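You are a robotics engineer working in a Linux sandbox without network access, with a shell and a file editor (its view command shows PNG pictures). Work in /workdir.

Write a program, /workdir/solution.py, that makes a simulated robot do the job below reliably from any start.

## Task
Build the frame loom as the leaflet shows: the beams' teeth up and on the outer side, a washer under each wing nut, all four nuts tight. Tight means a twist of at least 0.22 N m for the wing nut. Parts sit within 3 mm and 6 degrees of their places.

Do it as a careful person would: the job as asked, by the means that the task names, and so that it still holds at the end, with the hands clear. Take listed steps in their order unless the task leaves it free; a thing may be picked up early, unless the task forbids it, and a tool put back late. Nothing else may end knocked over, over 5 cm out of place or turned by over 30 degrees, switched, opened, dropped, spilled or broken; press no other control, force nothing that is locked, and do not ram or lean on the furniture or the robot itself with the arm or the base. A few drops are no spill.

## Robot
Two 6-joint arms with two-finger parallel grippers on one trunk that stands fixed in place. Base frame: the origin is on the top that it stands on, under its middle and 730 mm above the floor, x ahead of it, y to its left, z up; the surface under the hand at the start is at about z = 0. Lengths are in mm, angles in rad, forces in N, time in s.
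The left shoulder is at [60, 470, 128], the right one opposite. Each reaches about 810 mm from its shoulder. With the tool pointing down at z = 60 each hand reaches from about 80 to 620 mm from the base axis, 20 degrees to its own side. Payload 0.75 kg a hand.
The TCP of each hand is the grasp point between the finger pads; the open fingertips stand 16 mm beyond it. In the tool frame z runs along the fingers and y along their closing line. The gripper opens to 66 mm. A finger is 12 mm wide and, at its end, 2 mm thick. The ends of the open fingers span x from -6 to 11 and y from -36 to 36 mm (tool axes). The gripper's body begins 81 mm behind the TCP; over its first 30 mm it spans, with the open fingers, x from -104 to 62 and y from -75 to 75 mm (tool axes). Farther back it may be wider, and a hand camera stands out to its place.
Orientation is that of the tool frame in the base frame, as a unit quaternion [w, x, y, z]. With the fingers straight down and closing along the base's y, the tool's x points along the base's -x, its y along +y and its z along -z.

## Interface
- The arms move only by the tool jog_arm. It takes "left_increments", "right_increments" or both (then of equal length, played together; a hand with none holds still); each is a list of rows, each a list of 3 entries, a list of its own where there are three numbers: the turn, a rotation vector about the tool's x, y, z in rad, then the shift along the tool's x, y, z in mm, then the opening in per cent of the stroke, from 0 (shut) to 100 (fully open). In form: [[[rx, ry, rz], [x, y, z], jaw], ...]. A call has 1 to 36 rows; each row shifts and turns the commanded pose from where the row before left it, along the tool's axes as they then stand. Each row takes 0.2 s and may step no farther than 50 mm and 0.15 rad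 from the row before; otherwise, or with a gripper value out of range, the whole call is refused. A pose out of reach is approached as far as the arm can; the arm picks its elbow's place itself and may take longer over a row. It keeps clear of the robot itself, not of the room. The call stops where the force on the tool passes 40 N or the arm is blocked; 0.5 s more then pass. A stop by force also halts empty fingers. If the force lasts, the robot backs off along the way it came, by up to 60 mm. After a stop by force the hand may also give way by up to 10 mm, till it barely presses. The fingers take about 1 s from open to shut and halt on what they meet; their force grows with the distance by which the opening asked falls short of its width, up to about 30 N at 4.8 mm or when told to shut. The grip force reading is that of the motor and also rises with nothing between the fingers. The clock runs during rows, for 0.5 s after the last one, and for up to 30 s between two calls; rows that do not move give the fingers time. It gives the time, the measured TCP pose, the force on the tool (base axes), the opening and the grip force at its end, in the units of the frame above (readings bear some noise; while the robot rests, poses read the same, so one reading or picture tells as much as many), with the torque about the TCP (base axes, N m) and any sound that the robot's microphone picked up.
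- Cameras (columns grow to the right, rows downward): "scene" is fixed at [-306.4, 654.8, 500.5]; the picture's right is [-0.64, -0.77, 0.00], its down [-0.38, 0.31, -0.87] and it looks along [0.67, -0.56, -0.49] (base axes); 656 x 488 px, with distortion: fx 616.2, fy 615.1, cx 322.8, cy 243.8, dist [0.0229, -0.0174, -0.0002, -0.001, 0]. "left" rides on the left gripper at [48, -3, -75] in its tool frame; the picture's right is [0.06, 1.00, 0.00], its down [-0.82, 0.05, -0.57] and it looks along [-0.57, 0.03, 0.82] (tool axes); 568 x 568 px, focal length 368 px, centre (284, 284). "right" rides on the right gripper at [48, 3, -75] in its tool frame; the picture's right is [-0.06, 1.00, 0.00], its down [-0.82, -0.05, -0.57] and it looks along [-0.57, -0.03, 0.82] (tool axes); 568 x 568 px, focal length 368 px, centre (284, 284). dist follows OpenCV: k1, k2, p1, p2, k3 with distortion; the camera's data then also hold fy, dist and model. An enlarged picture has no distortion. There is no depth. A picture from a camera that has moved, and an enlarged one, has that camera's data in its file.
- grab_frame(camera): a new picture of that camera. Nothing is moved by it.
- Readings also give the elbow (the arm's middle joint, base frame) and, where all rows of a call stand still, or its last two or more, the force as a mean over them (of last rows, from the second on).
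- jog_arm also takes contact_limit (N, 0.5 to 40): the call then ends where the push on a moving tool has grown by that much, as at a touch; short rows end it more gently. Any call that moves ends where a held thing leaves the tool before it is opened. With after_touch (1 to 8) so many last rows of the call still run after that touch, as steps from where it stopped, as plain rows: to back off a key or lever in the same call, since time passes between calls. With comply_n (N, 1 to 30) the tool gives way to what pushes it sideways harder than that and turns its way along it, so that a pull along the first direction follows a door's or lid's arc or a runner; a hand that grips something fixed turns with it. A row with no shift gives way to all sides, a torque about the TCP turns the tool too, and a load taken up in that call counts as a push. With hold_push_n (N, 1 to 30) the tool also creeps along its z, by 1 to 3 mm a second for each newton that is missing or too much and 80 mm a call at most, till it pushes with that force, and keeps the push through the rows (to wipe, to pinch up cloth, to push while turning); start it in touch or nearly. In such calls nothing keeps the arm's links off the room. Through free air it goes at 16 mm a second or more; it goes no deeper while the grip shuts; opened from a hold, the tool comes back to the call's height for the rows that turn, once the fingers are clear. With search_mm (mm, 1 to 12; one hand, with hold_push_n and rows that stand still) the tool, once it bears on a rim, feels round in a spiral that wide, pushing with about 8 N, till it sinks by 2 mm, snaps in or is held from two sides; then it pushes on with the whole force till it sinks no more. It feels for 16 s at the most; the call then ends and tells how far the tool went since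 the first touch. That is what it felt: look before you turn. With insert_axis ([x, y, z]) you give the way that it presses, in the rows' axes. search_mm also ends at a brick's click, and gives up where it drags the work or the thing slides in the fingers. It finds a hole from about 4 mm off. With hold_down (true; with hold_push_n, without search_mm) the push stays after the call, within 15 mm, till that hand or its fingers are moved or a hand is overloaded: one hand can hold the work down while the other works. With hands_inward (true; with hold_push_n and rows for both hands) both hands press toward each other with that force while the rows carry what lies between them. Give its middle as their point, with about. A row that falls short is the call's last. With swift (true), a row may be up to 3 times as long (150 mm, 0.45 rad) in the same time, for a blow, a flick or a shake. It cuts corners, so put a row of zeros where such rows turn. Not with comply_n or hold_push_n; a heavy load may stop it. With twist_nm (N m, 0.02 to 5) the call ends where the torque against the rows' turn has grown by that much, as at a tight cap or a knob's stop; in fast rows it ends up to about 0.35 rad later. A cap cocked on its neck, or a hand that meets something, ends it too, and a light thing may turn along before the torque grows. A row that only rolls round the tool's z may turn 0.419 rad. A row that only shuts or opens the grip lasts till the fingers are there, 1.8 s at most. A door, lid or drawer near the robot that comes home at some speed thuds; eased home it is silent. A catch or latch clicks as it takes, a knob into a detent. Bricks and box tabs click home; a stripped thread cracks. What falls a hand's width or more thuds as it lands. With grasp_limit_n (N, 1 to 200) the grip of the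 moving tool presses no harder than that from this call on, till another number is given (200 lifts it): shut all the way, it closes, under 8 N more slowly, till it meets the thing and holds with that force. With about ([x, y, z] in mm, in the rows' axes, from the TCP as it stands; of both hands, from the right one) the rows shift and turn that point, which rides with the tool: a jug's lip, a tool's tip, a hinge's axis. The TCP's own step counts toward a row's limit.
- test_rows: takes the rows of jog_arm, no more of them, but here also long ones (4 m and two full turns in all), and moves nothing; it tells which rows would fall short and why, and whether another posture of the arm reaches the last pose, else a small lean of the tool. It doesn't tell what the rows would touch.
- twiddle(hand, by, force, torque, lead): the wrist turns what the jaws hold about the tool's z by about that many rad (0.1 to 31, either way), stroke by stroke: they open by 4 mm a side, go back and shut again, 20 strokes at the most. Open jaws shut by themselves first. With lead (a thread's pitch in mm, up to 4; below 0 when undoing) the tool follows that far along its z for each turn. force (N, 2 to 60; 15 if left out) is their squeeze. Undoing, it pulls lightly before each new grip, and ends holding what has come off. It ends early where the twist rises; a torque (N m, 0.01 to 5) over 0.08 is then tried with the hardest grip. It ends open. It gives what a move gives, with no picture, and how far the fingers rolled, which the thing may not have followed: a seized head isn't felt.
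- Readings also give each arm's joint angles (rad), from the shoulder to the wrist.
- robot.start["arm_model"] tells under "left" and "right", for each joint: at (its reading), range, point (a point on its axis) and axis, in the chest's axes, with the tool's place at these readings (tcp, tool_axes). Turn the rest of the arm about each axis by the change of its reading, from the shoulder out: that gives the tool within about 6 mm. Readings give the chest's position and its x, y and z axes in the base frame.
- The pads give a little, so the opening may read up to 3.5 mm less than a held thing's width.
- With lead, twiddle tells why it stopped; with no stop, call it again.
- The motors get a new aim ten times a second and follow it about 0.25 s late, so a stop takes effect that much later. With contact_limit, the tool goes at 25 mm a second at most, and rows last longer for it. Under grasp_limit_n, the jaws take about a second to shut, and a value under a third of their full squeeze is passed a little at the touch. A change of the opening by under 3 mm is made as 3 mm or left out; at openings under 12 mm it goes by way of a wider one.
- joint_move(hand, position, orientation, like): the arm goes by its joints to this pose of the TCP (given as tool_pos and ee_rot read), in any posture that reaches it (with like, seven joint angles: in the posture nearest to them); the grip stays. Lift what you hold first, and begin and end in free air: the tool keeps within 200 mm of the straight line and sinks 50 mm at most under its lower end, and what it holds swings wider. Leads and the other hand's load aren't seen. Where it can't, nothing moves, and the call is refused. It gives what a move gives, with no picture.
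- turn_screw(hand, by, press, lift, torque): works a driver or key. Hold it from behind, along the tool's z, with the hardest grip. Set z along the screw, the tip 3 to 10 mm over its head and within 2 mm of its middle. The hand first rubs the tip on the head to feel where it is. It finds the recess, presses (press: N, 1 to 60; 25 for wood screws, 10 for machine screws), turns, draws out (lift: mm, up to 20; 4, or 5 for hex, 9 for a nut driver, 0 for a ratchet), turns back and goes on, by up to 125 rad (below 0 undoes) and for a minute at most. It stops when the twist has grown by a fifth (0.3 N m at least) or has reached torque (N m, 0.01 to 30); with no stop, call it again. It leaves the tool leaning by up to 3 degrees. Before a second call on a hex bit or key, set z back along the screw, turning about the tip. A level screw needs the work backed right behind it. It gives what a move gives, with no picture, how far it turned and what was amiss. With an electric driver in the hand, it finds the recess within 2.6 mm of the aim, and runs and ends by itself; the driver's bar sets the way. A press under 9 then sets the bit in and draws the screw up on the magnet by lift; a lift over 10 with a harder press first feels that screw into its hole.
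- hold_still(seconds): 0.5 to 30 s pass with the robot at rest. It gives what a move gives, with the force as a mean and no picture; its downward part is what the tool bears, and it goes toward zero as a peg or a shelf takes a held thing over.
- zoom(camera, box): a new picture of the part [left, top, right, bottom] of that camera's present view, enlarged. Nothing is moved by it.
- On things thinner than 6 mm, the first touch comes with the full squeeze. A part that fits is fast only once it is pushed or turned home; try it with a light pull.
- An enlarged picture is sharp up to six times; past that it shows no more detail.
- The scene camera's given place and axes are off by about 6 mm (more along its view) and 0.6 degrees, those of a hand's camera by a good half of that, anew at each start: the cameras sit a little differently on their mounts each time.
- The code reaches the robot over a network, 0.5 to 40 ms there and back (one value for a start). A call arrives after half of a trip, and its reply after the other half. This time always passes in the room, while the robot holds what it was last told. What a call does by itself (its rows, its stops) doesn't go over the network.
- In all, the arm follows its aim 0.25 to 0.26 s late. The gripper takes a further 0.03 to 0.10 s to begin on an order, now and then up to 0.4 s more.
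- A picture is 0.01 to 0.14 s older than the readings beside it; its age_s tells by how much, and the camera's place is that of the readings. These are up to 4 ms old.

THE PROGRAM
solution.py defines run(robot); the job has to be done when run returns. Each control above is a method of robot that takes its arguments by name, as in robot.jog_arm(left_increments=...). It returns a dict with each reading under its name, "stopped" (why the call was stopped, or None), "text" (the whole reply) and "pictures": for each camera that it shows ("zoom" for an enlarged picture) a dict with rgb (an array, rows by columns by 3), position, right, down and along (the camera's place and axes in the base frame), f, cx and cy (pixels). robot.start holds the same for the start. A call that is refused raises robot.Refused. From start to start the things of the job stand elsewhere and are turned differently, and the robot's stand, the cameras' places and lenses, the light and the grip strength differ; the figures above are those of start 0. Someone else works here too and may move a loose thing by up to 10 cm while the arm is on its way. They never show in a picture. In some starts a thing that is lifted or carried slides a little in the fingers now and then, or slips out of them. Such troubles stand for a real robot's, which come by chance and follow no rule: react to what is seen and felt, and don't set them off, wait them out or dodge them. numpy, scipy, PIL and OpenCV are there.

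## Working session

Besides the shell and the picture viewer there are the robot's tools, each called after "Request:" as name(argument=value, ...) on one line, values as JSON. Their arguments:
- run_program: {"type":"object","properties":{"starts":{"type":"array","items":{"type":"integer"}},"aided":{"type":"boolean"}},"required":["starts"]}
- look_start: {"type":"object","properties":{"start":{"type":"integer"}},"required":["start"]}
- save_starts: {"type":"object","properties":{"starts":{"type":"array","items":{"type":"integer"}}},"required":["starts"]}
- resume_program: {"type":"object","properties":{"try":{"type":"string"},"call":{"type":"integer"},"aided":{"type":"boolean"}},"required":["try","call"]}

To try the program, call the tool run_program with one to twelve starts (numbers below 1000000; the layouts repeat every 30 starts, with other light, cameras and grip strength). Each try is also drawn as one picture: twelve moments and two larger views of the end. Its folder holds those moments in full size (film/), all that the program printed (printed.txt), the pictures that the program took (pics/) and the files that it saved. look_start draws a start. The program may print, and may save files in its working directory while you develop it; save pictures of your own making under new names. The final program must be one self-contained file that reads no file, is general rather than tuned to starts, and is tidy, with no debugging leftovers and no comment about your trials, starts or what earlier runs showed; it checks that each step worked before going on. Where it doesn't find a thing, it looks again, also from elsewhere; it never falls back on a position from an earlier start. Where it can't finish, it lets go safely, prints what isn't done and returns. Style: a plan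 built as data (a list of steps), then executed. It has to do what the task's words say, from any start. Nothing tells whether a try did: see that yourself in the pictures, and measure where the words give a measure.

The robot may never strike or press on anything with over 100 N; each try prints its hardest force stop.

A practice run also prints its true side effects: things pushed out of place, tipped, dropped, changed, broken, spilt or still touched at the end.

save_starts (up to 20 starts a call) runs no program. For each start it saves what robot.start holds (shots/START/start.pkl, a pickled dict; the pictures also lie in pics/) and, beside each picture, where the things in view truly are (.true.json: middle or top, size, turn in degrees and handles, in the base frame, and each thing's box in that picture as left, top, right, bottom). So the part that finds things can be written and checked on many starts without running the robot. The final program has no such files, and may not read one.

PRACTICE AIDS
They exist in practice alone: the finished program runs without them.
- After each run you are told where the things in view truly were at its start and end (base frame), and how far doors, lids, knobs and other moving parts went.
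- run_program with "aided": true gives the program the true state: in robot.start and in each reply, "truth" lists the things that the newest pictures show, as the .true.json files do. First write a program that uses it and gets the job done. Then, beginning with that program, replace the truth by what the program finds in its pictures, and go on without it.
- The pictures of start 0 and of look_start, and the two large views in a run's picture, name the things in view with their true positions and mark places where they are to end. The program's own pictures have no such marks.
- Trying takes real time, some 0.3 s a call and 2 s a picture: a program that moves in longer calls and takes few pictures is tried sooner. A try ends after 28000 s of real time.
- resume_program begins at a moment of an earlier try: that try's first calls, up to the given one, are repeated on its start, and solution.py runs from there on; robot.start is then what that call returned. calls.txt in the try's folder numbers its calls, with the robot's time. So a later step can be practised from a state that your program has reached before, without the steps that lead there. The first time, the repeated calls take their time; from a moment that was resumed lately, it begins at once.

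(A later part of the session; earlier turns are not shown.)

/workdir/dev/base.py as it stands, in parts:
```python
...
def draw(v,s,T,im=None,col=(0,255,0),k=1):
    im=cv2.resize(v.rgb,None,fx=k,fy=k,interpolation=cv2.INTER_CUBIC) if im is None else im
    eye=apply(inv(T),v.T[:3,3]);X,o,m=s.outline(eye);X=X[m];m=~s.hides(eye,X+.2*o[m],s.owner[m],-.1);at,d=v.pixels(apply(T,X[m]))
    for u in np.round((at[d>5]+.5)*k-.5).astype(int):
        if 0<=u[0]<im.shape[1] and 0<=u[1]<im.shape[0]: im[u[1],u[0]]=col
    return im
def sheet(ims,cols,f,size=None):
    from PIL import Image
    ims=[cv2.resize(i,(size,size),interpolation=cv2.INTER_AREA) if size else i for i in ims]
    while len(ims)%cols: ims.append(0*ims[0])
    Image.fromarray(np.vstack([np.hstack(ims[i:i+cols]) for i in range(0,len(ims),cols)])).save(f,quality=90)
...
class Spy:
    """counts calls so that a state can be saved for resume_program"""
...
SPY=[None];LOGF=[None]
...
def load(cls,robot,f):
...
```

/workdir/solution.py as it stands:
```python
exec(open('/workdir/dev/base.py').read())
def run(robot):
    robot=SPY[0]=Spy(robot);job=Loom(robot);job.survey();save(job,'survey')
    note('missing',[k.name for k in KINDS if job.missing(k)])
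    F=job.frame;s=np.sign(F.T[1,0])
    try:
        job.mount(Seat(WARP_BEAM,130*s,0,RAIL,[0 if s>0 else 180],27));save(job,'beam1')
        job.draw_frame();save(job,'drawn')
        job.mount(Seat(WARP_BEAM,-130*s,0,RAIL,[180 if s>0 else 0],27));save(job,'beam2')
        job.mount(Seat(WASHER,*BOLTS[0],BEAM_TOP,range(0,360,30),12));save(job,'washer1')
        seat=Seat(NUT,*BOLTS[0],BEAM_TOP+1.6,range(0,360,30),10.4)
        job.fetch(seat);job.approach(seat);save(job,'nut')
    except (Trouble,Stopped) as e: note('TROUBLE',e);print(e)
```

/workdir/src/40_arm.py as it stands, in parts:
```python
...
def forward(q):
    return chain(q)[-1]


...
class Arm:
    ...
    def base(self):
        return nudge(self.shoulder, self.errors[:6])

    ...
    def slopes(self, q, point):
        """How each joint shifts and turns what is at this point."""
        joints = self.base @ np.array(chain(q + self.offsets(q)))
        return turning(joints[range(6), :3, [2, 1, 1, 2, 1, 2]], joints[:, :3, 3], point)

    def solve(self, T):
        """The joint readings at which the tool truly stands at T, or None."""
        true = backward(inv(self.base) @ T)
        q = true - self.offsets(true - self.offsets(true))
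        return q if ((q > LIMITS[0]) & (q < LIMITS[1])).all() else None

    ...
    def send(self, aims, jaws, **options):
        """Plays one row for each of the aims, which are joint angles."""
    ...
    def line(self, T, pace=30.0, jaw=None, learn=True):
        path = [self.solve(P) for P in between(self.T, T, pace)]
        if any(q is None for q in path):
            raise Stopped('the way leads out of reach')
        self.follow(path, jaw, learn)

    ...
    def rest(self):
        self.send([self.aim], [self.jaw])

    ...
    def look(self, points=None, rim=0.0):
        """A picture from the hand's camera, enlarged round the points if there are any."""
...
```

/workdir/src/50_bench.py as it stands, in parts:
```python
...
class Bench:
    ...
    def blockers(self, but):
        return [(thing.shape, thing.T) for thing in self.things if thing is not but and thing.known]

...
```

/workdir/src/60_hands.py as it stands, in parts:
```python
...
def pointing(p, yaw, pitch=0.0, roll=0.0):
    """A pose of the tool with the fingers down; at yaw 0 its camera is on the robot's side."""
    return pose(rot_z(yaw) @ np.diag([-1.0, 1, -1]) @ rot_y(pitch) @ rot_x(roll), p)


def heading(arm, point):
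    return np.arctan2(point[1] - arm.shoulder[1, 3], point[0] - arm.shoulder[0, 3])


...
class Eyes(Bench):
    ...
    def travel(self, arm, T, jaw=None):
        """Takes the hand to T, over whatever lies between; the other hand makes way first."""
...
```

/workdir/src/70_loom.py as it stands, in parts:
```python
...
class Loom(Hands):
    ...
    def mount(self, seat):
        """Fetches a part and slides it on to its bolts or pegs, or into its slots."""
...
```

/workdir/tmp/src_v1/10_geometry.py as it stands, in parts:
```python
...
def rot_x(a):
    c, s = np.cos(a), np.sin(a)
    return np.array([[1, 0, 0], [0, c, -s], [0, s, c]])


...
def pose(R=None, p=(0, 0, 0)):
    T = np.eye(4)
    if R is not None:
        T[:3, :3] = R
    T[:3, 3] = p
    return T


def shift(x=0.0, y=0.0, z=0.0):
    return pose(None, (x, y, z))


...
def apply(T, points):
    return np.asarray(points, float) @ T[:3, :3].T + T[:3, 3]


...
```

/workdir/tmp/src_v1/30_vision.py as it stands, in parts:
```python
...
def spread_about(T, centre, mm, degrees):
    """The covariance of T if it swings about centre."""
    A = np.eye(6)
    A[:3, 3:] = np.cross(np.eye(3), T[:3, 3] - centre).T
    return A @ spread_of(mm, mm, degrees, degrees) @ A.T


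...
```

```bash
cd /workdir; grep -v "creep\|travel" runs/014_start1/log.txt | cut -c1-150; echo; tail -22 runs/014_start11/log.txt | cut -c1-190
```

```text
90 t140 SAVED survey
90 t140 missing []
93 t147 fit warp beam share 0.70 376 [0.27 0.75 -2.16 0.05 0.24 0.26]
98 t152 grip error (-0.2 0.1 0.1|-0.2 -0.0 0.1)
99 t153 opening 28.90 30
103 t160 fit warp beam share 0.69 288 [0.14 -0.02 -0.03 -0.01 0.07 0.07]
103 t160 in hand (3.5 0.0 19.0|-127.2 127.3 -0.1)
104 t160 fit frame share 0.98 65 [-0.07 0.43 -0.04 0.01 0.00 0.08]
110 t166 PECK warp beam (0, 0) -5.14 [0.30 -0.30 0.40]
111 t168 HOME 0.13 [0.70 -1.10 5.00]
115 t172 fit frame share 0.80 153 [0.78 0.05 1.07 0.02 -0.23 0.17]
115 t172 fit warp beam share 0.75 335 [-0.14 -0.12 0.01 -0.65 0.15 -0.14]
115 t172 CONFIRM warp beam True (-0.1 0.1 0.0|0.1 0.7 -0.1)
115 t172 SAVED beam1
115 t172 FRAME (367.2 113.7 1.0|0.2 -0.1 -93.7) -> (347.2 203.7 0.0|0.0 0.0 -105.7)
118 t177 fit frame share 0.92 393 [-1.15 -0.27 -0.75 0.19 0.34 -0.26]
123 t182 grip error (0.1 -0.2 0.3|-0.0 0.3 0.3)
124 t183 opening 27.50 28
129 t189 fit frame share 0.95 374 [0.06 0.01 0.29 0.18 0.17 0.21]
129 t189 SAVED drawn
134 t195 fit warp beam share 0.86 403 [-0.08 0.14 -0.56 -0.51 -0.08 -0.07]
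139 t199 grip error (-0.3 0.5 -0.1|0.1 -0.1 0.0)
140 t201 opening 28.90 30
145 t211 fit warp beam share 0.66 269 [-0.54 0.07 -0.48 0.13 0.20 -0.04]
145 t211 in hand (2.3 0.1 18.6|127.2 127.3 0.2)
146 t211 fit frame share 0.99 113 [-1.60 0.41 -1.02 -0.19 -0.14 -0.02]
152 t218 PECK warp beam (0, 0) -0.10 [-2.90 1.80 13.00]
156 t220 fit warp beam share 0.66 268 [0.05 -0.07 -0.04 0.15 0.25 0.17]
156 t220 in hand (2.3 0.1 18.7|127.3 127.0 0.6)
157 t220 fit frame share 0.96 110 [-0.35 0.05 -0.00 -0.01 -0.04 0.02]
163 t227 PECK warp beam (0, 0) -5.22 [1.60 -1.60 1.20]
165 t230 HOME 2.16 [-0.10 4.40 10.70]
169 t233 fit frame share 0.91 165 [0.40 0.07 0.28 0.16 0.07 -0.10]
169 t233 fit warp beam share 0.79 314 [0.34 0.43 1.12 0.62 0.19 0.01]
169 t233 CONFIRM warp beam True (-0.5 0.2 1.1|-0.4 0.5 0.0)
169 t233 SAVED beam2
169 t233 MOVE washer right [338.42 -126.11 16.75] -> (270.0 -6.0 0.0|0.0 0.0 -90.0)
173 t244 fit washer share 0.98 292 [-0.12 -1.71 -0.02 -0.01 0.07 5.16]
178 t249 grip error (1.3 -0.9 0.2|0.4 0.5 -0.1)
179 t250 opening 16.70 18
184 t254 fit washer share 0.91 168 [-0.13 -0.04 -0.09 0.68 6.50 -0.07]
184 t254 in hand (4.2 -0.0 13.3|123.7 -123.5 -6.3)
193 t270 fit washer share 0.99 306 [1.03 0.14 -0.03 -0.02 0.03 7.26]
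198 t274 grip error (0.0 1.0 -0.7|-0.2 0.1 0.1)
199 t275 opening 15.70 18
203 t281 fit washer share 0.95 178 [0.51 -2.67 0.00 -0.16 -1.06 0.02]
203 t281 in hand (0.1 -0.1 14.9|126.5 126.5 -0.4)
204 t281 fit frame share 0.79 98 [1.34 -0.35 0.37 -0.07 -0.12 0.02]
210 t287 PECK washer (0, 0) -2.04 [-4.30 1.70 9.60]
214 t289 fit washer share 0.99 185 [0.39 0.29 -0.04 -0.18 0.11 0.00]
214 t289 in hand (0.3 0.3 15.0|126.5 126.5 -0.1)
215 t289 fit frame share 0.81 92 [0.28 0.21 -0.07 0.06 -0.05 0.07]
221 t295 PECK washer (0, 0) -4.93 [0.80 1.00 1.40]
223 t298 HOME 2.24 [-7.10 2.70 25.90]
227 t302 fit frame share 0.78 146 [0.15 -0.20 0.32 -0.21 0.13 -0.03]
227 t302 fit washer share 0.98 93 [0.40 -1.11 -0.06 0.27 0.03 -0.03]
227 t302 CONFIRM washer True (0.1 -1.2 -0.1|0.3 -0.0 -0.0)
227 t302 SAVED washer1
227 t302 STAND wing nut left -36.00 18.32 [383.43 -73.83 6.93] -> (271.4 -3.5 2.2|17.9 -4.8 -29.7)
230 t305 fit wing nut share 0.82 195 [-0.75 -0.78 -1.36 -0.59 -1.47 -0.86]
235 t310 grip error (0.9 0.3 -0.6|-0.1 -0.0 -0.1)
236 t311 opening 33.50 35
241 t321 fit wing nut share 0.83 168 [0.27 0.24 -2.58 -0.91 -0.59 -1.67]
241 t321 in hand (-8.2 -0.1 21.4|-96.0 92.6 -47.9)
249 t330 fit wing nut share 0.57 125 [0.44 2.36 -0.71 4.01 0.99 0.47]
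254 t335 grip error (0.3 0.4 0.2|0.1 0.0 -0.1)
255 t336 opening 12.70 14
259 t341 fit wing nut share 0.55 102 [0.73 0.12 -0.88 -0.18 0.31 2.03]
261 t341 fit wing nut share 0.56 107 [-0.14 -0.01 0.23 -0.06 0.07 -0.01]
261 t341 in hand (-0.9 -0.1 17.1|3.3 179.7 0.8)
262 t341 fit frame share 0.85 184 [-0.14 0.01 0.07 -0.04 0.37 -0.11]
263 t342 SAVED nut

191 t258 fit washer share 0.95 167 [-0.30 0.15 -0.09 3.77 1.47 -0.00]
191 t258 in hand (3.9 -0.2 14.9|88.2 -152.7 -3.4)
192 t258 fit frame share 0.77 99 [0.16 0.28 -0.53 0.30 -0.35 -0.07]
195 t260   creep [0.04 0.06 -5.95 0.19 0.17 0.14] -> [-0.20 -0.69 -0.16 -0.01 -0.11 0.03] lag [-0.02 0.37 0.67 0.54 -0.32 -1.01] [1.00 1.00 1.00 0.00 -1.00 -1.00]
196 t261   creep [-0.20 -0.69 -3.16 -0.01 -0.11 0.03] -> [-0.12 -1.30 1.54 -0.02 -0.11 -0.14] lag [-0.12 0.22 0.46 0.18 -0.06 -0.36] [1.00 1.00 1.00 -1.00 -1.00 1.00]
197 t262   creep [-0.12 -1.30 -0.66 -0.02 -0.11 -0.14] -> [1.12 0.12 -0.39 0.43 -0.27 -0.39] lag [-0.08 0.46 0.32 0.36 -0.11 -0.02] [1.00 1.00 1.00 -1.00 -1.00 1.00]
198 t264   creep [1.12 0.12 -8.19 0.43 -0.27 -0.39] -> [-0.27 -0.34 1.02 -0.04 -0.08 0.23] lag [0.05 0.22 0.31 0.18 0.05 0.08] [1.00 1.00 1.00 1.00 -1.00 1.00]
198 t264 PECK washer (0, 0) -6.52 [-0.90 0.70 0.90]
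199 t265   creep [-0.27 -0.34 -6.98 -0.04 -0.08 0.23] -> [0.04 0.15 -4.39 0.30 -0.18 -0.19] lag [-0.10 0.85 0.74 0.29 -0.98 -0.52] [1.00 1.00 1.00 -1.00 -1.00 -1.00]
200 t266   creep [0.04 0.15 -4.39 0.30 -0.18 -0.19] -> [-0.13 0.24 -4.19 0.33 0.08 -0.10] lag [0.00 1.58 1.01 0.15 -1.72 0.31] [1.00 1.00 1.00 -1.00 -1.00 1.00]
200 t266 HOME 2.69 [-9.10 6.40 32.20]
201 t267 travel left (258.1 321.8 82.1|100.9 144.7 -3.4) room 14.00 1
204 t269 fit washer share 0.90 152 [0.63 -0.56 0.02 13.18 3.00 -0.33]
204 t269 in hand (3.2 0.2 14.9|82.3 -141.4 -10.8)
205 t269 fit frame share 0.76 97 [0.30 0.07 -0.07 0.01 0.03 0.03]
208 t272   creep [0.61 0.77 -5.89 0.42 0.12 0.01] -> [-0.71 0.39 -0.77 0.25 0.07 -0.17] lag [0.18 0.38 0.14 0.96 0.30 -0.64] [1.00 1.00 1.00 -1.00 -1.00 1.00]
209 t272   creep [-0.71 0.39 -3.77 0.25 0.07 -0.17] -> [-0.53 0.01 1.26 -0.02 -0.29 -0.04] lag [0.16 -0.09 0.27 0.93 0.37 -0.62] [1.00 1.00 1.00 -1.00 -1.00 1.00]
210 t273   creep [-0.53 0.01 -0.94 -0.02 -0.29 -0.04] -> [0.09 -0.49 0.16 0.01 -0.44 -0.02] lag [0.01 -0.19 0.35 0.95 0.14 -0.70] [1.00 1.00 1.00 -1.00 -1.00 1.00]
211 t275   creep [0.09 -0.49 -7.64 0.01 -0.44 -0.02] -> [0.17 0.32 -2.06 0.36 0.18 0.09] lag [0.14 0.30 0.38 0.87 -0.03 -0.57] [1.00 1.00 1.00 -1.00 -1.00 1.00]
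211 t275 PECK washer (0, 0) -3.44 [0.10 -0.30 3.00]
212 t277   creep [0.17 0.32 -10.06 0.36 0.18 0.09] -> [-1.24 0.38 -5.39 0.84 0.56 0.09] lag [-0.31 1.37 0.55 1.44 -0.62 -1.36] [1.00 1.00 1.00 -1.00 -1.00 1.00]
213 t278 TROUBLE stopped in row 2 (left hand): the force on the tool passed its limit at 46 N (the readings are from after the stop); the commanded pose is now the measured one
```

```bash
cd /workdir; grep "creep" runs/014_start1/log.txt | sed 's/\.00//g; s/  creep//' | cut -c1-150 | head -42
```

```text
96 t151  [-0.55 0.03 -7.75 -0.18 0.04 -0.08] -> [0.59 -0.74 -0.55 -0.17 0.03 -0.06] lag [-0.01 0.31 0.52 0.24 -0.19 0.42] [0 1 1 -1 -1 1]
97 t152  [0.59 -0.74 -4.55 -0.17 0.03 -0.06] -> [-0.05 -0.22 0.04 -0.16 -0.09 0.06] lag [-0.02 0.23 0.64 0.18 -0.38 0.39] [0 1 1 -1 -1 1]
98 t152  [-0.05 -0.22 -1.96 -0.16 -0.09 0.06] -> [-0.17 -0.11 0.06 -0.16 0.03 0.06] lag [0.02 0.18 0.70 0.05 -0.43 0.44] [0 1 1 -1 -1 1]
107 t163  [-0.06 1.58 -6.49 -0.10 -0.15 0.16] -> [-0.98 0.63 -0.98 0.03 0.07 -0.18] lag [0.31 0.11 0.77 -0.02 -0.55 -0.03] [1 1 1 -1 -1 -1]
108 t164  [-0.98 0.63 -3.98 0.03 0.07 -0.18] -> [0.11 -0.15 0.62 0.04 0.18 -0.17] lag [0.35 0.19 0.52 -0.11 -0.21 0.72] [1 1 1 -1 -1 1]
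109 t164  [0.11 -0.15 -1.58 0.04 0.18 -0.17] -> [0.14 -0.50 0.23 0.15 -0.17 -0.05] lag [0.18 0.16 0.51 0.14 -0.29 0.47] [1 1 1 -1 -1 1]
110 t166  [0.14 -0.50 -7.57 0.15 -0.17 -0.05] -> [-0.51 0.13 -0.36 0.16 -0.18 -0.03] lag [0.19 0.07 0.72 0.07 -0.46 0.55] [1 1 1 -1 -1 1]
111 t168  [-0.51 0.13 -23.36 0.16 -0.18 -0.03] -> [0.26 -0.24 -1.63 0.30 0.03 0.01] lag [0.21 0.28 0.72 0.02 -0.46 0.58] [1 1 1 -1 -1 1]
121 t180  [-0.07 -0.57 -7.67 0.13 0.11 -0.07] -> [-0.53 0.38 0.35 0.22 0.18 -0.06] lag [-0.35 0.37 0.36 -0.39 0.18 0.74] [-1 1 1 0 -1 1]
122 t181  [-0.53 0.38 -3.65 0.22 0.18 -0.06] -> [1.28 0.35 0.58 -0.20 -0.21 0.19] lag [-0.21 0.20 0.49 -0.33 -0.07 0.65] [-1 1 1 -1 -1 1]
123 t182  [1.28 0.35 -1.42 -0.20 -0.21 0.19] -> [0.20 -0.16 0.28 -0.27 0.03 0.35] lag [-0.24 0.09 0.61 -0.06 -0.28 -0.30] [-1 1 1 1 -1 -1]
137 t198  [0.39 0.46 -6.79 0.09 -0.03 0] -> [0.01 0.34 -0.59 -0.02 -0.02 0.01] lag [0.20 -0.02 0.60 0.75 -0.44 -0.41] [1 1 1 1 -1 -1]
138 t199  [0.01 0.34 -4.59 -0.02 -0.02 0.01] -> [-0.16 -0.19 0.42 0.10 -0.03 0.02] lag [0.12 -0.09 0.63 0.71 -0.40 -0.07] [1 1 1 -1 -1 1]
139 t199  [-0.16 -0.19 -1.58 0.10 -0.03 0.02] -> [-0.39 -0.38 -0.06 0.11 0.08 0.02] lag [0.10 -0.06 0.60 0.63 -0.30 -0.08] [1 1 1 -1 -1 1]
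149 t214  [-0.52 -0.86 -6.48 0.07 0.03 -0.14] -> [-0.33 -0 -3.37 0.20 0.12 0.10] lag [-0.42 0.12 0.27 -0.11 0.07 -0.08] [-1 1 1 1 -1 0]
150 t215  [-0.33 -0 -6.37 0.20 0.12 0.10] -> [-0.54 0.58 -0.68 0.11 0.25 0.10] lag [-0.37 0.17 0.33 -0.28 0.19 -0.30] [-1 1 1 1 -1 -1]
151 t216  [-0.54 0.58 -2.88 0.11 0.25 0.10] -> [0.90 -0.14 0.62 0.09 0.14 -0.23] lag [-0.30 0.34 -0.08 -0.39 0.58 -0.03] [-1 1 1 -1 -1 -1]
152 t218  [0.90 -0.14 -7.18 0.09 0.14 -0.23] -> [1.38 -0 -5.40 -0.14 0.18 -0.11] lag [-0.18 0.83 0.21 -0.19 -0.22 0.70] [-1 1 1 1 -1 1]
160 t223  [-0.30 0.32 -7.35 0.07 0.07 0.18] -> [0.79 0.86 -1.04 0.21 0.17 -0.03] lag [-0.23 0.04 0.27 -0.13 0.15 -0.10] [-1 1 1 1 -1 -1]
161 t224  [0.79 0.86 -4.04 0.21 0.17 -0.03] -> [0.35 -0 -0.86 -0 0.32 -0.16] lag [-0.22 0.24 0.12 -0.07 0.27 0.05] [-1 1 1 1 -1 -1]
162 t225  [0.35 -0 -3.06 -0 0.32 -0.16] -> [-0.49 0.02 0.31 -0.33 0.48 -0.05] lag [-0.16 0.14 0.21 -0.32 0.24 0.74] [-1 1 1 1 -1 1]
163 t227  [-0.49 0.02 -7.49 -0.33 0.48 -0.05] -> [-0.83 0.57 -0.28 -0.21 0.46 0.09] lag [-0.21 0.02 0.46 -0.50 0.17 0.61] [-1 1 1 -1 -1 1]
164 t229  [-0.83 0.57 -23.28 -0.21 0.46 0.09] -> [-0.57 0.06 -3.66 -0.05 0.66 0.13] lag [-0.18 0.33 0.67 -0.70 -0.05 0.08] [-1 1 1 -1 -1 -1]
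165 t230  [-0.57 0.06 -3.66 -0.05 0.66 0.13] -> [-0.57 0.06 -3.66 -0.05 0.66 0.13] lag [-0.18 0.76 0.69 -0.84 -0.21 -0] [-1 1 1 -1 -1 -1]
176 t248  [0.38 -0.99 -8.87 -0.18 0.09 -0.13] -> [0.19 0.30 1.10 0.08 0.12 -0.06] lag [-0.35 0.77 0.12 -0.01 0.14 0.12] [-1 1 1 -1 -1 1]
177 t248  [0.19 0.30 -2.90 0.08 0.12 -0.06] -> [1.53 1 2.07 0.46 -0.55 0.05] lag [-0.35 0.42 0.24 -0.01 -0.35 -0.35] [-1 1 1 1 -1 -1]
178 t249  [1.53 1 0.07 0.46 -0.55 0.05] -> [1.29 1.13 0.21 0.46 -0.44 -0.05] lag [-0.37 0.45 0.17 -0.23 -0.69 -0.29] [-1 1 1 -1 -1 -1]
186 t256  [0.06 1.53 -4.73 0.32 -0.65 -0.07] -> [-3.24 0.92 -4.04 -0 0.64 0.19] lag [0.41 0.37 0.65 0.21 -0.50 0.31] [1 1 1 -1 -1 1]
187 t257  [-3.24 0.92 -8.04 -0 0.64 0.19] -> [-0.21 0.60 0.18 0.14 0.31 0.13] lag [0.32 0.40 0.53 0.75 -0.46 -0.56] [1 1 1 1 -1 -1]
196 t273  [-1.38 0.04 -7.20 0.19 0.13 -0.28] -> [0.39 -0.32 0.68 -0.03 0 -0.26] lag [-0.24 -0.10 0.51 -0.62 0.14 0.76] [-1 1 1 -1 -1 1]
197 t273  [0.39 -0.32 -3.32 -0.03 0 -0.26] -> [0.83 -1.31 1.14 -0.48 -0.15 0.32] lag [-0.22 -0.26 0.57 -0.43 -0.25 0.45] [-1 1 1 1 -1 1]
198 t274  [0.83 -1.31 -0.86 -0.48 -0.15 0.32] -> [-0.21 1.07 -0.70 0.19 0.12 0.09] lag [-0.23 -0.24 0.69 -0.35 -0.16 -0.18] [-1 1 1 1 -1 -1]
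207 t284  [-0.70 0.07 -5.71 -0.12 -0.11 -0.05] -> [-0.16 -0.26 0.14 0.01 0.23 -0.04] lag [0.25 0.42 0.06 0.22 0.37 0.52] [0 1 1 -1 -1 1]
208 t284  [-0.16 -0.26 -2.86 0.01 0.23 -0.04] -> [0.45 -0.15 0.04 0.02 0.23 -0.03] lag [0.33 0.64 -0.19 0.11 0.61 0.69] [0 1 1 -1 -1 1]
209 t285  [0.45 -0.15 -2.16 0.02 0.23 -0.03] -> [2.13 -0.73 2.13 -0.27 -0.71 0.14] lag [0.48 0.23 -0.24 0.21 0.28 0.50] [1 1 1 -1 -1 1]
210 t287  [2.13 -0.73 -5.67 -0.27 -0.71 0.14] -> [-0.99 -0.08 -3.46 0.07 -0.10 -0.02] lag [0.29 0.47 0.29 0.50 -0.55 -0.25] [1 1 1 1 -1 -1]
218 t292  [-0.11 0.03 -5.80 -0.04 0.31 0.18] -> [0.44 0.61 -0.24 -0.17 -0.03 -0.39] lag [0.12 0.35 0.08 0.20 0.37 0.35] [0 1 1 -1 -1 -1]
219 t293  [0.44 0.61 -3.24 -0.17 -0.03 -0.39] -> [0.33 0.60 0.65 -0.21 -0.14 0.68] lag [0.12 0.13 0.18 0.57 0.28 0.06] [0 1 1 1 -1 1]
220 t294  [0.33 0.60 -1.55 -0.21 -0.14 0.68] -> [0.01 -0.50 -0.48 -0.57 0 -0.06] lag [0.17 0.05 0.37 0.35 -0.09 -0.22] [0 1 1 1 -1 -1]
221 t295  [0.01 -0.50 -8.28 -0.57 0 -0.06] -> [-0.09 0.42 -0.57 -0.02 0.30 -0.11] lag [0.05 0.22 0.31 0.47 0.05 0.10] [0 1 1 -1 -1 1]
222 t297  [-0.09 0.42 -8.57 -0.02 0.30 -0.11] -> [-0.19 0.27 -3.95 0.07 0.38 0.23] lag [-0.01 0.91 0.46 0.78 -0.43 -0.28] [0 1 1 1 -1 1]
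223 t298  [-0.19 0.27 -3.95 0.07 0.38 0.23] -> [-0.72 0.27 -3.74 0.04 0.55 -0.18] lag [0.01 1.59 0.58 0.72 -0.73 -0.54] [0 1 1 1 -1 -1]
```

```bash
cd /workdir; python - <<'E'
import cv2,numpy as np
ims=[cv2.resize(cv2.imread(f'runs/014_start1/fits/{n}.jpg'),(500,500),interpolation=cv2.INTER_AREA) for n in ('0227','0249','0261')]
cv2.imwrite('tmp/a.jpg',np.hstack(ims))
E
ls runs/014_start1/pics | tail -12
```

```text
276_zoom.json
276_zoom.png
284_zoom.json
284_zoom.png
295_zoom.json
295_zoom.png
296_zoom.json
296_zoom.png
297_zoom.json
297_zoom.png
298_zoom.json
298_zoom.png
```

View /workdir/tmp/a.jpg

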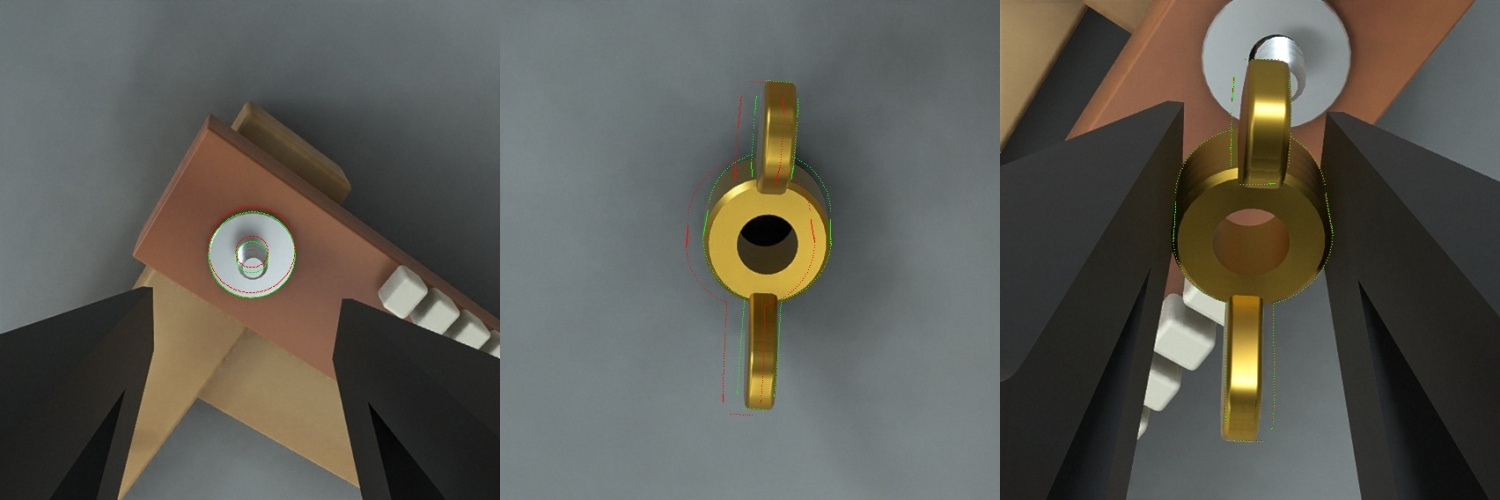

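```bash
cd /workdir; cat > dev/x015.py <<'E'
exec(open('/workdir/dev/base.py').read())
def run(robot):
    robot=SPY[0]=Spy(robot);job=load(Loom,robot,'/workdir/runs/014_start1/state_nut.pkl');L=job.left
    print(robot.start['left_ee_rot'],robot.start['left_tool_pos'],robot.start['left_joint angles'])
    L.line(shift(z=50)@L.T);L.line(shift(z=-12)@L.T,6);L.rest();rec=[]
    def go(dq,still,tag):
        L.send([L.aim+dq]*(1+still),[L.jaw]*(1+still));rec.append((tag,L.aim.copy(),L.q.copy(),np.array(robot.last['left_joint angles'])))
    J=L.slopes(L.q,apply(L.T,TIP));down=np.linalg.solve(J,[0,0,-1,0,0,0])
    for i in range(14): go(down,3,'d1')
    for i in range(4):
        go(3*down,0,'d3');go(0*down,0,'rest');go(0*down,0,'rest')
    for j in (3,4,5,0):
        for s in (1,-1):
            for i in range(7): go(s*np.eye(6)[j]*rad(.12),2,'j%d'%j)
    pickle.dump(rec,open('rec.pkl','wb'))
E
cp dev/x015.py solution.py; python - <<'E'
import cv2,numpy as np
cv2.imwrite('/workdir/tmp/a.jpg',cv2.imread('/workdir/runs/014_start1/fits/0118.jpg'))
print(cv2.imread('/workdir/runs/014_start1/fits/0118.jpg').shape)
E
```

```text
(568, 568, 3)
```

Request:
resume_program(try="014_start1", call=263)

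```text
start 1: the program ran to its end; ended at 435 s after 85 calls; force stops 0; side effects: frame nut1 is still touched; picture: runs/015_start1/film.png
truly, at the start (base frame, mm): loom frame middle [372.0, 112.0, 23.0], turned -94.0 degrees; warp beam middle [399.0, 312.0, 12.0], turned -87.0 degrees; warp beam middle [502.0, 377.0, 12.0], turned 83.0 degrees; washer middle [344.0, -128.0, 17.0], turned 90.0 degrees; washer middle [388.0, -128.0, 17.0], turned 90.0 degrees; washer middle [432.0, -128.0, 17.0], turned 90.0 degrees; washer middle [476.0, -128.0, 17.0], turned 90.0 degrees; heddle block middle [202.0, -67.0, 20.0], turned 84.0 degrees; heddle block middle [199.0, 16.0, 20.0], turned -13.0 degrees; heddle bar middle [358.0, 476.0, 12.0], turned 66.0 degrees; lease stick middle [122.0, 204.0, 5.0], turned 164.0 degrees; wing nut middle [296.0, -125.0, 7.0], turned -48.0 degrees; wing nut middle [389.0, -75.0, 7.0], turned 178.0 degrees; wing nut middle [254.0, -219.0, 7.0], turned 10.0 degrees; parts board middle [410.0, -160.0, 8.0], turned -90.0 degrees; leaflet middle [635.0, 98.0, 133.0], turned -91.0 degrees
truly, at the end (base frame, mm): loom frame middle [351.0, 196.0, 23.0], turned -106.0 degrees; warp beam middle [387.0, 321.0, 32.0], turned 74.0 degrees; warp beam middle [314.0, 71.0, 32.0], turned -106.0 degrees; washer middle [306.0, 344.0, 37.0], turned 172.0 degrees; washer middle [388.0, -128.0, 17.0], turned 90.0 degrees; washer middle [432.0, -128.0, 17.0], turned 90.0 degrees; washer middle [476.0, -128.0, 17.0], turned 90.0 degrees; heddle block middle [199.0, 16.0, 20.0], turned -13.0 degrees; heddle bar middle [358.0, 476.0, 12.0], turned 66.0 degrees; lease stick middle [122.0, 204.0, 5.0], turned 164.0 degrees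; wing nut middle [305.0, 347.0, 87.0], turned 11.0 degrees; wing nut middle [254.0, -219.0, 7.0], turned 10.0 degrees; wing nut middle [189.0, -174.0, 7.0], turned -7.0 degrees; kit box left lid wing middle [259.0, -546.0, 2.0], turned to 0.0 degrees (shut 90.0, open 0.0); kit box lid flap middle [370.0, -458.0, 2.0], turned to 0.0 degrees (shut 90.0, open 0.0); kit box lid middle [370.0, -549.0, 2.0], turned to 0.0 degrees (shut 90.0, open 0.0)
truly, parts that move: kit box lid flap turns from 90 (shut) to 0 (open) degrees: 0 at the start, 0 to 0 on the way, 0 at the end; kit box lid turns from 90 (shut) to 0 (open) degrees: 0 at the start, 0 to 0 on the way, 0 at the end; kit box left lid wing turns from 90 (shut) to 0 (open) degrees: 0 at the start, 0 to 0 on the way, 0 at the end
[0.007, -0.11, 0.994, -0.012] [305.0, 341.6, 85.8] [0.473, -0.161, 0.0, 2.248, 0.016, 1.03, 0.684]
```

```bash
cd /workdir; python - <<'E'
import pickle,numpy as np
np.set_printoptions(precision=2,suppress=True,linewidth=160)
r=pickle.load(open('runs/015_start1/rec.pkl','rb'));a0,q0=r[0][1],r[0][2]
for t,a,q,j in r[:26]: print(t,np.degrees(a-a0)[[1,2,4]],np.degrees(q-q0),np.degrees(j-r[0][3])[[1,3,5]])
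for k in (3,4,5,0):
    print(k,np.array([np.degrees(q-q0)[k] for t,a,q,j in r if t=='j%d'%k]))
E
```

```text
d1 [0. 0. 0.] [0. 0. 0. 0. 0. 0.] [0. 0. 0.]
d1 [ 0.08  0.13 -0.21] [ 0.04  0.07  0.16 -0.   -0.23  0.04] [ 0.11  0.23 -0.23]
d1 [ 0.15  0.26 -0.41] [ 0.04  0.14  0.28 -0.   -0.42  0.04] [ 0.11  0.29 -0.4 ]
d1 [ 0.23  0.39 -0.62] [-0.06  0.4   0.3   0.1  -0.65 -0.09] [ 0.29  0.4  -0.63]
d1 [ 0.31  0.52 -0.83] [-0.06  0.38  0.49  0.1  -0.81 -0.1 ] [ 0.4   0.52 -0.8 ]
d1 [ 0.38  0.66 -1.04] [-0.07  0.6   0.55  0.1  -1.09 -0.1 ] [ 0.52  0.63 -1.03]
d1 [ 0.46  0.79 -1.24] [-0.08  0.65  0.68  0.1  -1.27 -0.11] [ 0.63  0.8  -1.32]
d1 [ 0.53  0.92 -1.45] [ 0.02  0.69  0.83 -0.01 -1.52  0.04] [ 0.69  0.92 -1.49]
d1 [ 0.61  1.05 -1.66] [ 0.01  0.78  0.91 -0.01 -1.69  0.03] [ 0.8   1.03 -1.72]
d1 [ 0.69  1.18 -1.87] [-0.04  0.95  1.   -0.01 -1.94 -0.03] [ 0.92  1.09 -1.89]
d1 [ 0.76  1.31 -2.07] [-0.08  1.04  1.07  0.1  -2.05 -0.1 ] [ 1.03  1.2  -2.12]
d1 [ 0.84  1.44 -2.28] [-0.1   1.11  1.26  0.1  -2.3  -0.12] [ 1.09  1.32 -2.29]
d1 [ 0.92  1.57 -2.49] [-0.1   1.18  1.37  0.1  -2.49 -0.12] [ 1.2   1.43 -2.52]
d1 [ 0.99  1.71 -2.7 ] [-0.09  1.29  1.49  0.1  -2.72 -0.11] [ 1.2   1.6  -2.69]
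d3 [ 1.22  2.1  -3.32] [-0.14  1.45  1.86  0.1  -3.25 -0.16] [ 1.43  1.89 -3.32]
rest [ 1.22  2.1  -3.32] [-0.14  1.5   1.92  0.1  -3.35 -0.16] [ 1.49  2.01 -3.38]
rest [ 1.22  2.1  -3.32] [-0.13  1.52  1.98  0.1  -3.44 -0.14] [ 1.49  2.01 -3.38]
d3 [ 1.45  2.49 -3.94] [-0.22  1.74  2.12  0.17 -3.89 -0.26] [ 1.72  2.23 -3.9 ]
rest [ 1.45  2.49 -3.94] [-0.12  1.73  2.32  0.09 -3.99 -0.13] [ 1.72  2.41 -4.01]
rest [ 1.45  2.49 -3.94] [-0.11  1.71  2.36  0.09 -4.01 -0.12] [ 1.72  2.41 -4.01]
d3 [ 1.68  2.89 -4.56] [-0.13  2.01  2.48  0.09 -4.43 -0.14] [ 1.89  2.64 -4.53]
rest [ 1.68  2.89 -4.56] [-0.13  1.94  2.73  0.09 -4.6  -0.13] [ 2.01  2.69 -4.58]
rest [ 1.68  2.89 -4.56] [-0.14  1.93  2.75  0.09 -4.62 -0.14] [ 2.01  2.81 -4.58]
d3 [ 1.91  3.28 -5.19] [-0.13  2.13  2.94  0.05 -5.17 -0.11] [ 2.18  2.92 -5.1 ]
rest [ 1.91  3.28 -5.19] [-0.14  2.16  3.04  0.09 -5.13 -0.14] [ 2.18  3.09 -5.21]
rest [ 1.91  3.28 -5.19] [-0.13  2.15  3.09  0.09 -5.18 -0.13] [ 2.18  3.09 -5.21]
3 [0.09 0.09 0.09 0.2  0.49 0.49 0.7  0.7  0.41 0.41 0.38 0.38 0.38 0.38]
4 [-4.88 -4.88 -4.91 -4.81 -4.83 -4.3  -4.32 -4.32 -4.32 -4.67 -4.67 -4.76 -4.76 -4.76]
5 [0.26 0.14 0.15 0.39 0.39 0.41 0.41 0.41 0.41 0.41 0.53 0.54 0.44 0.38]
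0 [0.   0.   0.03 0.1  0.29 0.38 0.58 0.59 0.59 0.57 0.58 0.57 0.19 0.06]
```

```bash
cd /workdir; python - <<'E'
exec(open('/workdir/dev/base.py').read())
r=pickle.load(open('runs/015_start1/rec.pkl','rb'));a0,q0,j0=r[25][1:]
for t,a,q,j in r[26:]:
    if t!='j5': print(t,'%.2f'%deg(a-a0)[int(t[1])],deg(j-j0)[[0,1,3,4,5,6]],gap(forward(q0),forward(q))[:3])
E
```

```text
j3 0.12 [0.   0.   0.11 0.   0.   0.  ] [-0.2  0.1 -0.2]
j3 0.24 [ 0.    0.    0.11  0.   -0.11  0.  ] [ 0.  -0.1 -0.5]
j3 0.36 [ 0.    0.    0.11  0.   -0.11  0.  ] [-0.2  0.  -0.7]
j3 0.48 [ 0.    0.    0.23  0.   -0.11  0.  ] [-0.3  0.1 -0.8]
j3 0.60 [ 0.    0.    0.23 -0.29 -0.11  0.  ] [ 0.   0.7 -1.3]
j3 0.72 [ 0.    0.    0.23 -0.29 -0.11  0.  ] [-0.2  0.9 -1.4]
j3 0.84 [ 0.    0.    0.23 -0.52 -0.11  0.  ] [ 0.2  1.7 -1.1]
j3 0.72 [ 0.    0.    0.23 -0.52 -0.11  0.  ] [ 0.1  1.7 -1.2]
j3 0.60 [ 0.    0.    0.34 -0.23 -0.11 -0.23] [-0.3  1.2 -1.3]
j3 0.48 [ 0.    0.    0.34 -0.23 -0.11 -0.23] [-0.4  1.3 -1.5]
j3 0.36 [ 0.    0.    0.34 -0.23  0.11 -0.23] [-0.8  1.5 -1.5]
j3 0.24 [ 0.    0.11  0.34 -0.23  0.11 -0.23] [-0.8  1.5 -1.6]
j3 0.12 [ 0.    0.11  0.34 -0.23  0.11 -0.23] [-1.   1.4 -1.9]
j3 0.00 [ 0.    0.11  0.34 -0.23  0.11 -0.23] [-1.1  1.4 -1.9]
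j4 0.12 [ 0.    0.11  0.34  0.11  0.29 -0.23] [-2.   0.8 -1.8]
j4 0.24 [ 0.    0.11  0.34  0.11  0.29 -0.23] [-2.   0.8 -1.8]
j4 0.36 [ 0.    0.11  0.34  0.11  0.29 -0.23] [-2.   0.8 -1.9]
j4 0.48 [ 0.    0.11  0.34  0.11  0.29 -0.23] [-2.1  0.9 -1.9]
j4 0.60 [-0.11  0.11  0.34  0.11  0.29 -0.23] [-2.2  0.9 -2. ]
j4 0.72 [-0.11  0.11  0.34  0.11  0.92 -0.23] [-4.   2.  -2.2]
j4 0.84 [-0.11  0.11  0.34  0.11  0.92 -0.23] [-4.   2.  -2.3]
j4 0.72 [-0.11  0.11  0.34  0.11  0.92 -0.23] [-4.   2.  -2.3]
j4 0.60 [-0.11  0.11  0.34  0.11  0.92 -0.23] [-4.   2.1 -2.3]
j4 0.48 [-0.11  0.23  0.34  0.4   0.63 -0.34] [-3.5  0.9 -2.6]
j4 0.36 [-0.11  0.23  0.34  0.4   0.63 -0.34] [-3.5  1.  -2.6]
j4 0.24 [-0.11  0.23  0.34  0.11  0.52 -0.34] [-3.   1.8 -2.7]
j4 0.12 [-0.11  0.23  0.34  0.11  0.4  -0.34] [-2.9  1.8 -2.7]
j4 0.00 [-0.11  0.23  0.34  0.11  0.4  -0.34] [-2.9  1.7 -2.7]
j0 0.12 [-0.11  0.23  0.34  0.29  0.11 -0.4 ] [-2.   0.6 -2.6]
j0 0.24 [-0.11  0.23  0.34  0.29  0.11 -0.4 ] [-2.   0.6 -2.6]
j0 0.36 [-0.11  0.23  0.34  0.29  0.23 -0.4 ] [-1.9  0.7 -2.6]
j0 0.48 [-0.29  0.34  0.34  0.29  0.23 -0.4 ] [-1.6  1.3 -3. ]
j0 0.60 [-0.4   0.34  0.34  0.29  0.23 -0.4 ] [-1.2  2.1 -2.7]
j0 0.72 [-0.57  0.34  0.34  0.29  0.23 -0.4 ] [-1.   2.5 -3. ]
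j0 0.84 [-0.8   0.34  0.34  0.29  0.23 -0.4 ] [-0.5  3.3 -3.1]
j0 0.72 [-0.8   0.34  0.34  0.29  0.23 -0.4 ] [-0.4  3.3 -3.1]
j0 0.60 [-0.8   0.34  0.34  0.29  0.23 -0.4 ] [-0.4  3.3 -3. ]
j0 0.48 [-0.8   0.34  0.23  0.29  0.23 -0.4 ] [-0.4  3.2 -3. ]
j0 0.36 [-0.8   0.34  0.23  0.29  0.23 -0.4 ] [-0.3  3.2 -3. ]
j0 0.24 [-0.69  0.34  0.23  0.29  0.23 -0.34] [-0.4  3.2 -3. ]
j0 0.12 [-0.29  0.34  0.23  0.    0.11 -0.23] [-0.6  1.9 -2.9]
j0 0.00 [-0.17  0.34  0.23  0.    0.11 -0.11] [-1.   1.4 -2.9]
```

```bash
cd /workdir; cat > dev/x016.py <<'E'
exec(open('/workdir/dev/base.py').read())
def run(robot):
    robot=SPY[0]=Spy(robot);job=load(Loom,robot,'/workdir/runs/014_start1/state_nut.pkl');L=job.left
    L.line(shift(z=50)@L.T);L.rest();rec=[];rng=np.random.default_rng(0);a0=L.aim.copy();away=rad([1,1,1.5,3,3,3])
    def go(aims,tag):
        L.send(aims,[L.jaw]*len(aims));rec.append((tag,L.aim.copy(),L.q.copy(),np.array(robot.last['left_joint angles'])))
    for i in range(50):
        a=a0+rad(rng.uniform(-1.5,1.5,6))*[0,0,0,1,1,1]*(i>3)
        go([a-away,a-away,a-away/2,a,a,a,a],'r')
    a=a0-away;go([a,a,a],'x')
    for i in range(36):
        a=a+rad([0,0,0,0,.08,0]);go([a]*3,'s')
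    pickle.dump(rec,open('rec.pkl','wb'))
E
cp dev/x016.py solution.py
```

```text
(no output)
```

Request:
resume_program(try="014_start1", call=263)

```text
start 1: the program ran to its end; ended at 483 s after 89 calls; force stops 0; side effects: frame nut1 is still touched; picture: runs/016_start1/film.png
truly, at the start (base frame, mm): loom frame middle [372.0, 112.0, 23.0], turned -94.0 degrees; warp beam middle [399.0, 312.0, 12.0], turned -87.0 degrees; warp beam middle [502.0, 377.0, 12.0], turned 83.0 degrees; washer middle [344.0, -128.0, 17.0], turned 90.0 degrees; washer middle [388.0, -128.0, 17.0], turned 90.0 degrees; washer middle [432.0, -128.0, 17.0], turned 90.0 degrees; washer middle [476.0, -128.0, 17.0], turned 90.0 degrees; heddle block middle [202.0, -67.0, 20.0], turned 84.0 degrees; heddle block middle [199.0, 16.0, 20.0], turned -13.0 degrees; heddle bar middle [358.0, 476.0, 12.0], turned 66.0 degrees; lease stick middle [122.0, 204.0, 5.0], turned 164.0 degrees; wing nut middle [296.0, -125.0, 7.0], turned -48.0 degrees; wing nut middle [389.0, -75.0, 7.0], turned 178.0 degrees; wing nut middle [254.0, -219.0, 7.0], turned 10.0 degrees; parts board middle [410.0, -160.0, 8.0], turned -90.0 degrees; leaflet middle [635.0, 98.0, 133.0], turned -91.0 degrees
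truly, at the end (base frame, mm): loom frame middle [351.0, 196.0, 23.0], turned -106.0 degrees; warp beam middle [387.0, 321.0, 32.0], turned 74.0 degrees; warp beam middle [314.0, 71.0, 32.0], turned -106.0 degrees; washer middle [306.0, 344.0, 37.0], turned 172.0 degrees; heddle block middle [199.0, 16.0, 20.0], turned -13.0 degrees; heddle bar middle [358.0, 476.0, 12.0], turned 66.0 degrees; lease stick middle [122.0, 204.0, 5.0], turned 164.0 degrees; wing nut middle [307.0, 328.0, 142.0], turned 14.0 degrees; wing nut middle [254.0, -219.0, 7.0], turned 10.0 degrees; kit box left lid wing middle [259.0, -546.0, 2.0], turned to 0.0 degrees (shut 90.0, open 0.0); kit box lid flap middle [370.0, -458.0, 2.0], turned to 0.0 degrees (shut 90.0, open 0.0); kit box lid middle [370.0, -549.0, 2.0], turned to 0.0 degrees (shut 90.0, open 0.0); kit box left back ear middle [249.0, -646.0, 2.0], turned to 0.0 degrees (shut 90.0, open 0.0); kit box back wall middle [370.0, -645.0, 2.0], turned to -0.0 degrees (shut 90.0, open 0.0); kit box right lid wing middle [481.0, -546.0, 2.0], turned to 0.0 degrees (shut 90.0, open 0.0); kit box left side middle [249.0, -747.0, 2.0], turned to 0.0 degrees (shut 90.0, open 0.0)
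truly, parts that move: kit box left lid wing turns from 90 (shut) to 0 (open) degrees: 0 at the start, 0 to 0 on the way, 0 at the end; kit box lid flap turns from 90 (shut) to 0 (open) degrees: 0 at the start, 0 to 0 on the way, 0 at the end; kit box lid turns from 90 (shut) to 0 (open) degrees: 0 at the start, 0 to 0 on the way, 0 at the end; kit box left back ear turns from 90 (shut) to 0 (open) degrees: 0 at the start, 0 to 0 on the way, 0 at the end; kit box back wall turns from 90 (shut) to 0 (open) degrees: -0 at the start, -0 to -0 on the way, -0 at the end; kit box right lid wing turns from 90 (shut) to 0 (open) degrees: 0 at the start, 0 to 0 on the way, 0 at the end; kit box left side turns from 90 (shut) to 0 (open) degrees: 0 at the start, 0 to 0 on the way, 0 at the end
```

```bash
cd /workdir; python - <<'E'
exec(open('/workdir/dev/base.py').read())
r=pickle.load(open('runs/016_start1/rec.pkl','rb'))
S=np.array([-1,1,1,-1,1,-1])
J=lambda j:j[[0,1,3,4,5,6]]*S
R=[x for x in r if x[0]=='r'];A=deg([x[1] for x in R]);Q=deg([J(x[3]) for x in R]);Q2=deg([x[2] for x in R])
E1=Q-A;E1-=np.median(E1,0);E2=Q2-A;E2-=np.median(E2,0);print('std',E1.std(0),E2.std(0));print(E2[:14])
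s=[x for x in r if x[0]=='s'];Q=deg([J(x[3]) for x in s]);print((Q-Q[0]).T[1:5])
E
```

```text
std [0.12 0.1  0.14 0.15 0.13 0.19] [0.11 0.09 0.13 0.14 0.14 0.18]
[[ 0.14 -0.   -0.11 -0.24  0.33  0.42]
 [ 0.08  0.07 -0.14  0.    0.16  0.17]
 [-0.05  0.07  0.1  -0.16 -0.05  0.09]
 [-0.11 -0.01  0.04 -0.09 -0.01  0.01]
 [ 0.13  0.05  0.04  0.06 -0.02  0.2 ]
 [ 0.12  0.1   0.14 -0.08 -0.01  0.24]
 [-0.1   0.06 -0.11  0.14  0.14  0.15]
 [ 0.25  0.05 -0.03 -0.32  0.06  0.37]
 [-0.11  0.11 -0.05 -0.    0.03  0.15]
 [-0.13  0.12  0.02  0.05 -0.07 -0.06]
 [ 0.07  0.02 -0.12 -0.26 -0.03  0.22]
 [-0.05  0.09 -0.1   0.12  0.17 -0.1 ]
 [-0.05  0.   -0.14  0.06  0.07  0.09]
 [ 0.01  0.1  -0.09  0.02  0.16  0.16]]
[[ 0.   -0.17 -0.17 -0.17 -0.17 -0.17 -0.29 -0.29 -0.4  -0.4  -0.4  -0.4  -0.4  -0.4  -0.4  -0.4  -0.4  -0.4  -0.46 -0.46 -0.46 -0.46 -0.46 -0.46 -0.46 -0.46
  -0.46 -0.46 -0.46 -0.46 -0.46 -0.46 -0.46 -0.46 -0.46 -0.46]
 [ 0.    0.    0.    0.   -0.11 -0.11 -0.11 -0.11 -0.11 -0.11 -0.11 -0.23 -0.23 -0.23 -0.23 -0.23 -0.23 -0.23 -0.23 -0.23 -0.23 -0.29 -0.29 -0.29 -0.29 -0.29
  -0.23 -0.23 -0.29 -0.29 -0.29 -0.29 -0.29 -0.29 -0.29 -0.29]
 [ 0.    0.    0.    0.    0.    0.    0.    0.    0.    0.    0.    0.    0.    0.    0.    0.    0.    0.    0.    0.    0.    0.    0.    0.    0.    0.
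   0.    0.    0.    0.    0.    0.    0.    0.    0.    0.  ]
 [ 0.   -0.06 -0.06 -0.06  0.11  0.11  0.11  0.23  0.23  0.23  1.03  1.03  1.03  1.03  1.03  1.03  1.03  1.03  1.03  1.6   1.6   1.6   1.6   1.6   1.6   1.6
   1.6   2.01  2.01  2.01  2.01  2.01  2.41  2.41  2.41  2.41]]
```

```bash
cd /workdir; cat > dev/x017.py <<'E'
exec(open('/workdir/dev/base.py').read())
def run(robot):
    robot=SPY[0]=Spy(robot);job=load(Loom,robot,'/workdir/runs/014_start1/state_nut.pkl');L=job.left;F=job.frame
    L.line(shift(z=50)@L.T);ims=[];V=[]
    for b,yaw,pitch in((BOLTS[0],0,25),(BOLTS[1],50,30),(BOLTS[2],20,30)):
        p=apply(F.T,[*b,25]);T=pointing((0,0,0),heading(L,p)+rad(yaw),rad(pitch))
        for s in (1,-1):
            T=pointing((0,0,0),heading(L,p)+rad(yaw),s*rad(pitch))
            if (T@L.mount)[2,2]>-.7: break
        T=shift(*p)@T@L.mount@pose(rot_x(rad(-16)))@shift(z=-190)@pose(rot_x(rad(16)))@inv(L.mount)
        job.travel(L,T);L.rest();v=L.look(apply(F.T,[[*b,0],[*b,45]]),12);V.append(v)
        f=Fit(F.shape,F.T,spread_about(F.T,v.T[:3,3],2,.3),[v],4,job.blockers(F));ims.append(draw(v,F.shape,f.T))
    sheet(ims,3,'/workdir/tmp/a.jpg')
E
cp dev/x017.py solution.py
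```

```text
(no output)
```

Request:
resume_program(try="014_start1", call=263)

```text
start 1: the program ran to its end; ended at 366 s after 18 calls; force stops 0; side effects: frame nut1 is still touched; picture: runs/017_start1/film.png
truly, at the start (base frame, mm): loom frame middle [372.0, 112.0, 23.0], turned -94.0 degrees; warp beam middle [399.0, 312.0, 12.0], turned -87.0 degrees; warp beam middle [502.0, 377.0, 12.0], turned 83.0 degrees; washer middle [344.0, -128.0, 17.0], turned 90.0 degrees; washer middle [388.0, -128.0, 17.0], turned 90.0 degrees; washer middle [432.0, -128.0, 17.0], turned 90.0 degrees; washer middle [476.0, -128.0, 17.0], turned 90.0 degrees; heddle block middle [202.0, -67.0, 20.0], turned 84.0 degrees; heddle block middle [199.0, 16.0, 20.0], turned -13.0 degrees; heddle bar middle [358.0, 476.0, 12.0], turned 66.0 degrees; lease stick middle [122.0, 204.0, 5.0], turned 164.0 degrees; wing nut middle [296.0, -125.0, 7.0], turned -48.0 degrees; wing nut middle [389.0, -75.0, 7.0], turned 178.0 degrees; wing nut middle [254.0, -219.0, 7.0], turned 10.0 degrees; parts board middle [410.0, -160.0, 8.0], turned -90.0 degrees; leaflet middle [635.0, 98.0, 133.0], turned -91.0 degrees
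truly, at the end (base frame, mm): loom frame middle [351.0, 196.0, 23.0], turned -106.0 degrees; warp beam middle [387.0, 321.0, 32.0], turned 74.0 degrees; warp beam middle [314.0, 71.0, 32.0], turned -106.0 degrees; washer middle [306.0, 344.0, 37.0], turned 172.0 degrees; washer middle [388.0, -128.0, 17.0], turned 90.0 degrees; washer middle [432.0, -128.0, 17.0], turned 90.0 degrees; washer middle [476.0, -128.0, 17.0], turned 90.0 degrees; heddle block middle [202.0, -67.0, 20.0], turned 84.0 degrees; heddle block middle [199.0, 16.0, 20.0], turned -13.0 degrees; heddle bar middle [358.0, 476.0, 12.0], turned 66.0 degrees; lease stick middle [122.0, 204.0, 5.0], turned 164.0 degrees; wing nut middle [296.0, -125.0, 7.0], turned -48.0 degrees; wing nut middle [87.0, 240.0, 48.0], turned -48.0 degrees; wing nut middle [254.0, -219.0, 7.0], turned 10.0 degrees; wing nut middle [189.0, -174.0, 7.0], turned -7.0 degrees; kit box left lid wing middle [259.0, -546.0, 2.0], turned to 0.0 degrees (shut 90.0, open 0.0)
truly, parts that move: kit box left lid wing turns from 90 (shut) to 0 (open) degrees: 0 at the start, 0 to 0 on the way, 0 at the end; kit box lid flap turns from 90 (shut) to 0 (open) degrees: 0 at the start, 0 to 0 on the way, 0 at the end; kit box lid turns from 90 (shut) to 0 (open) degrees: 0 at the start, 0 to 0 on the way, 0 at the end
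```

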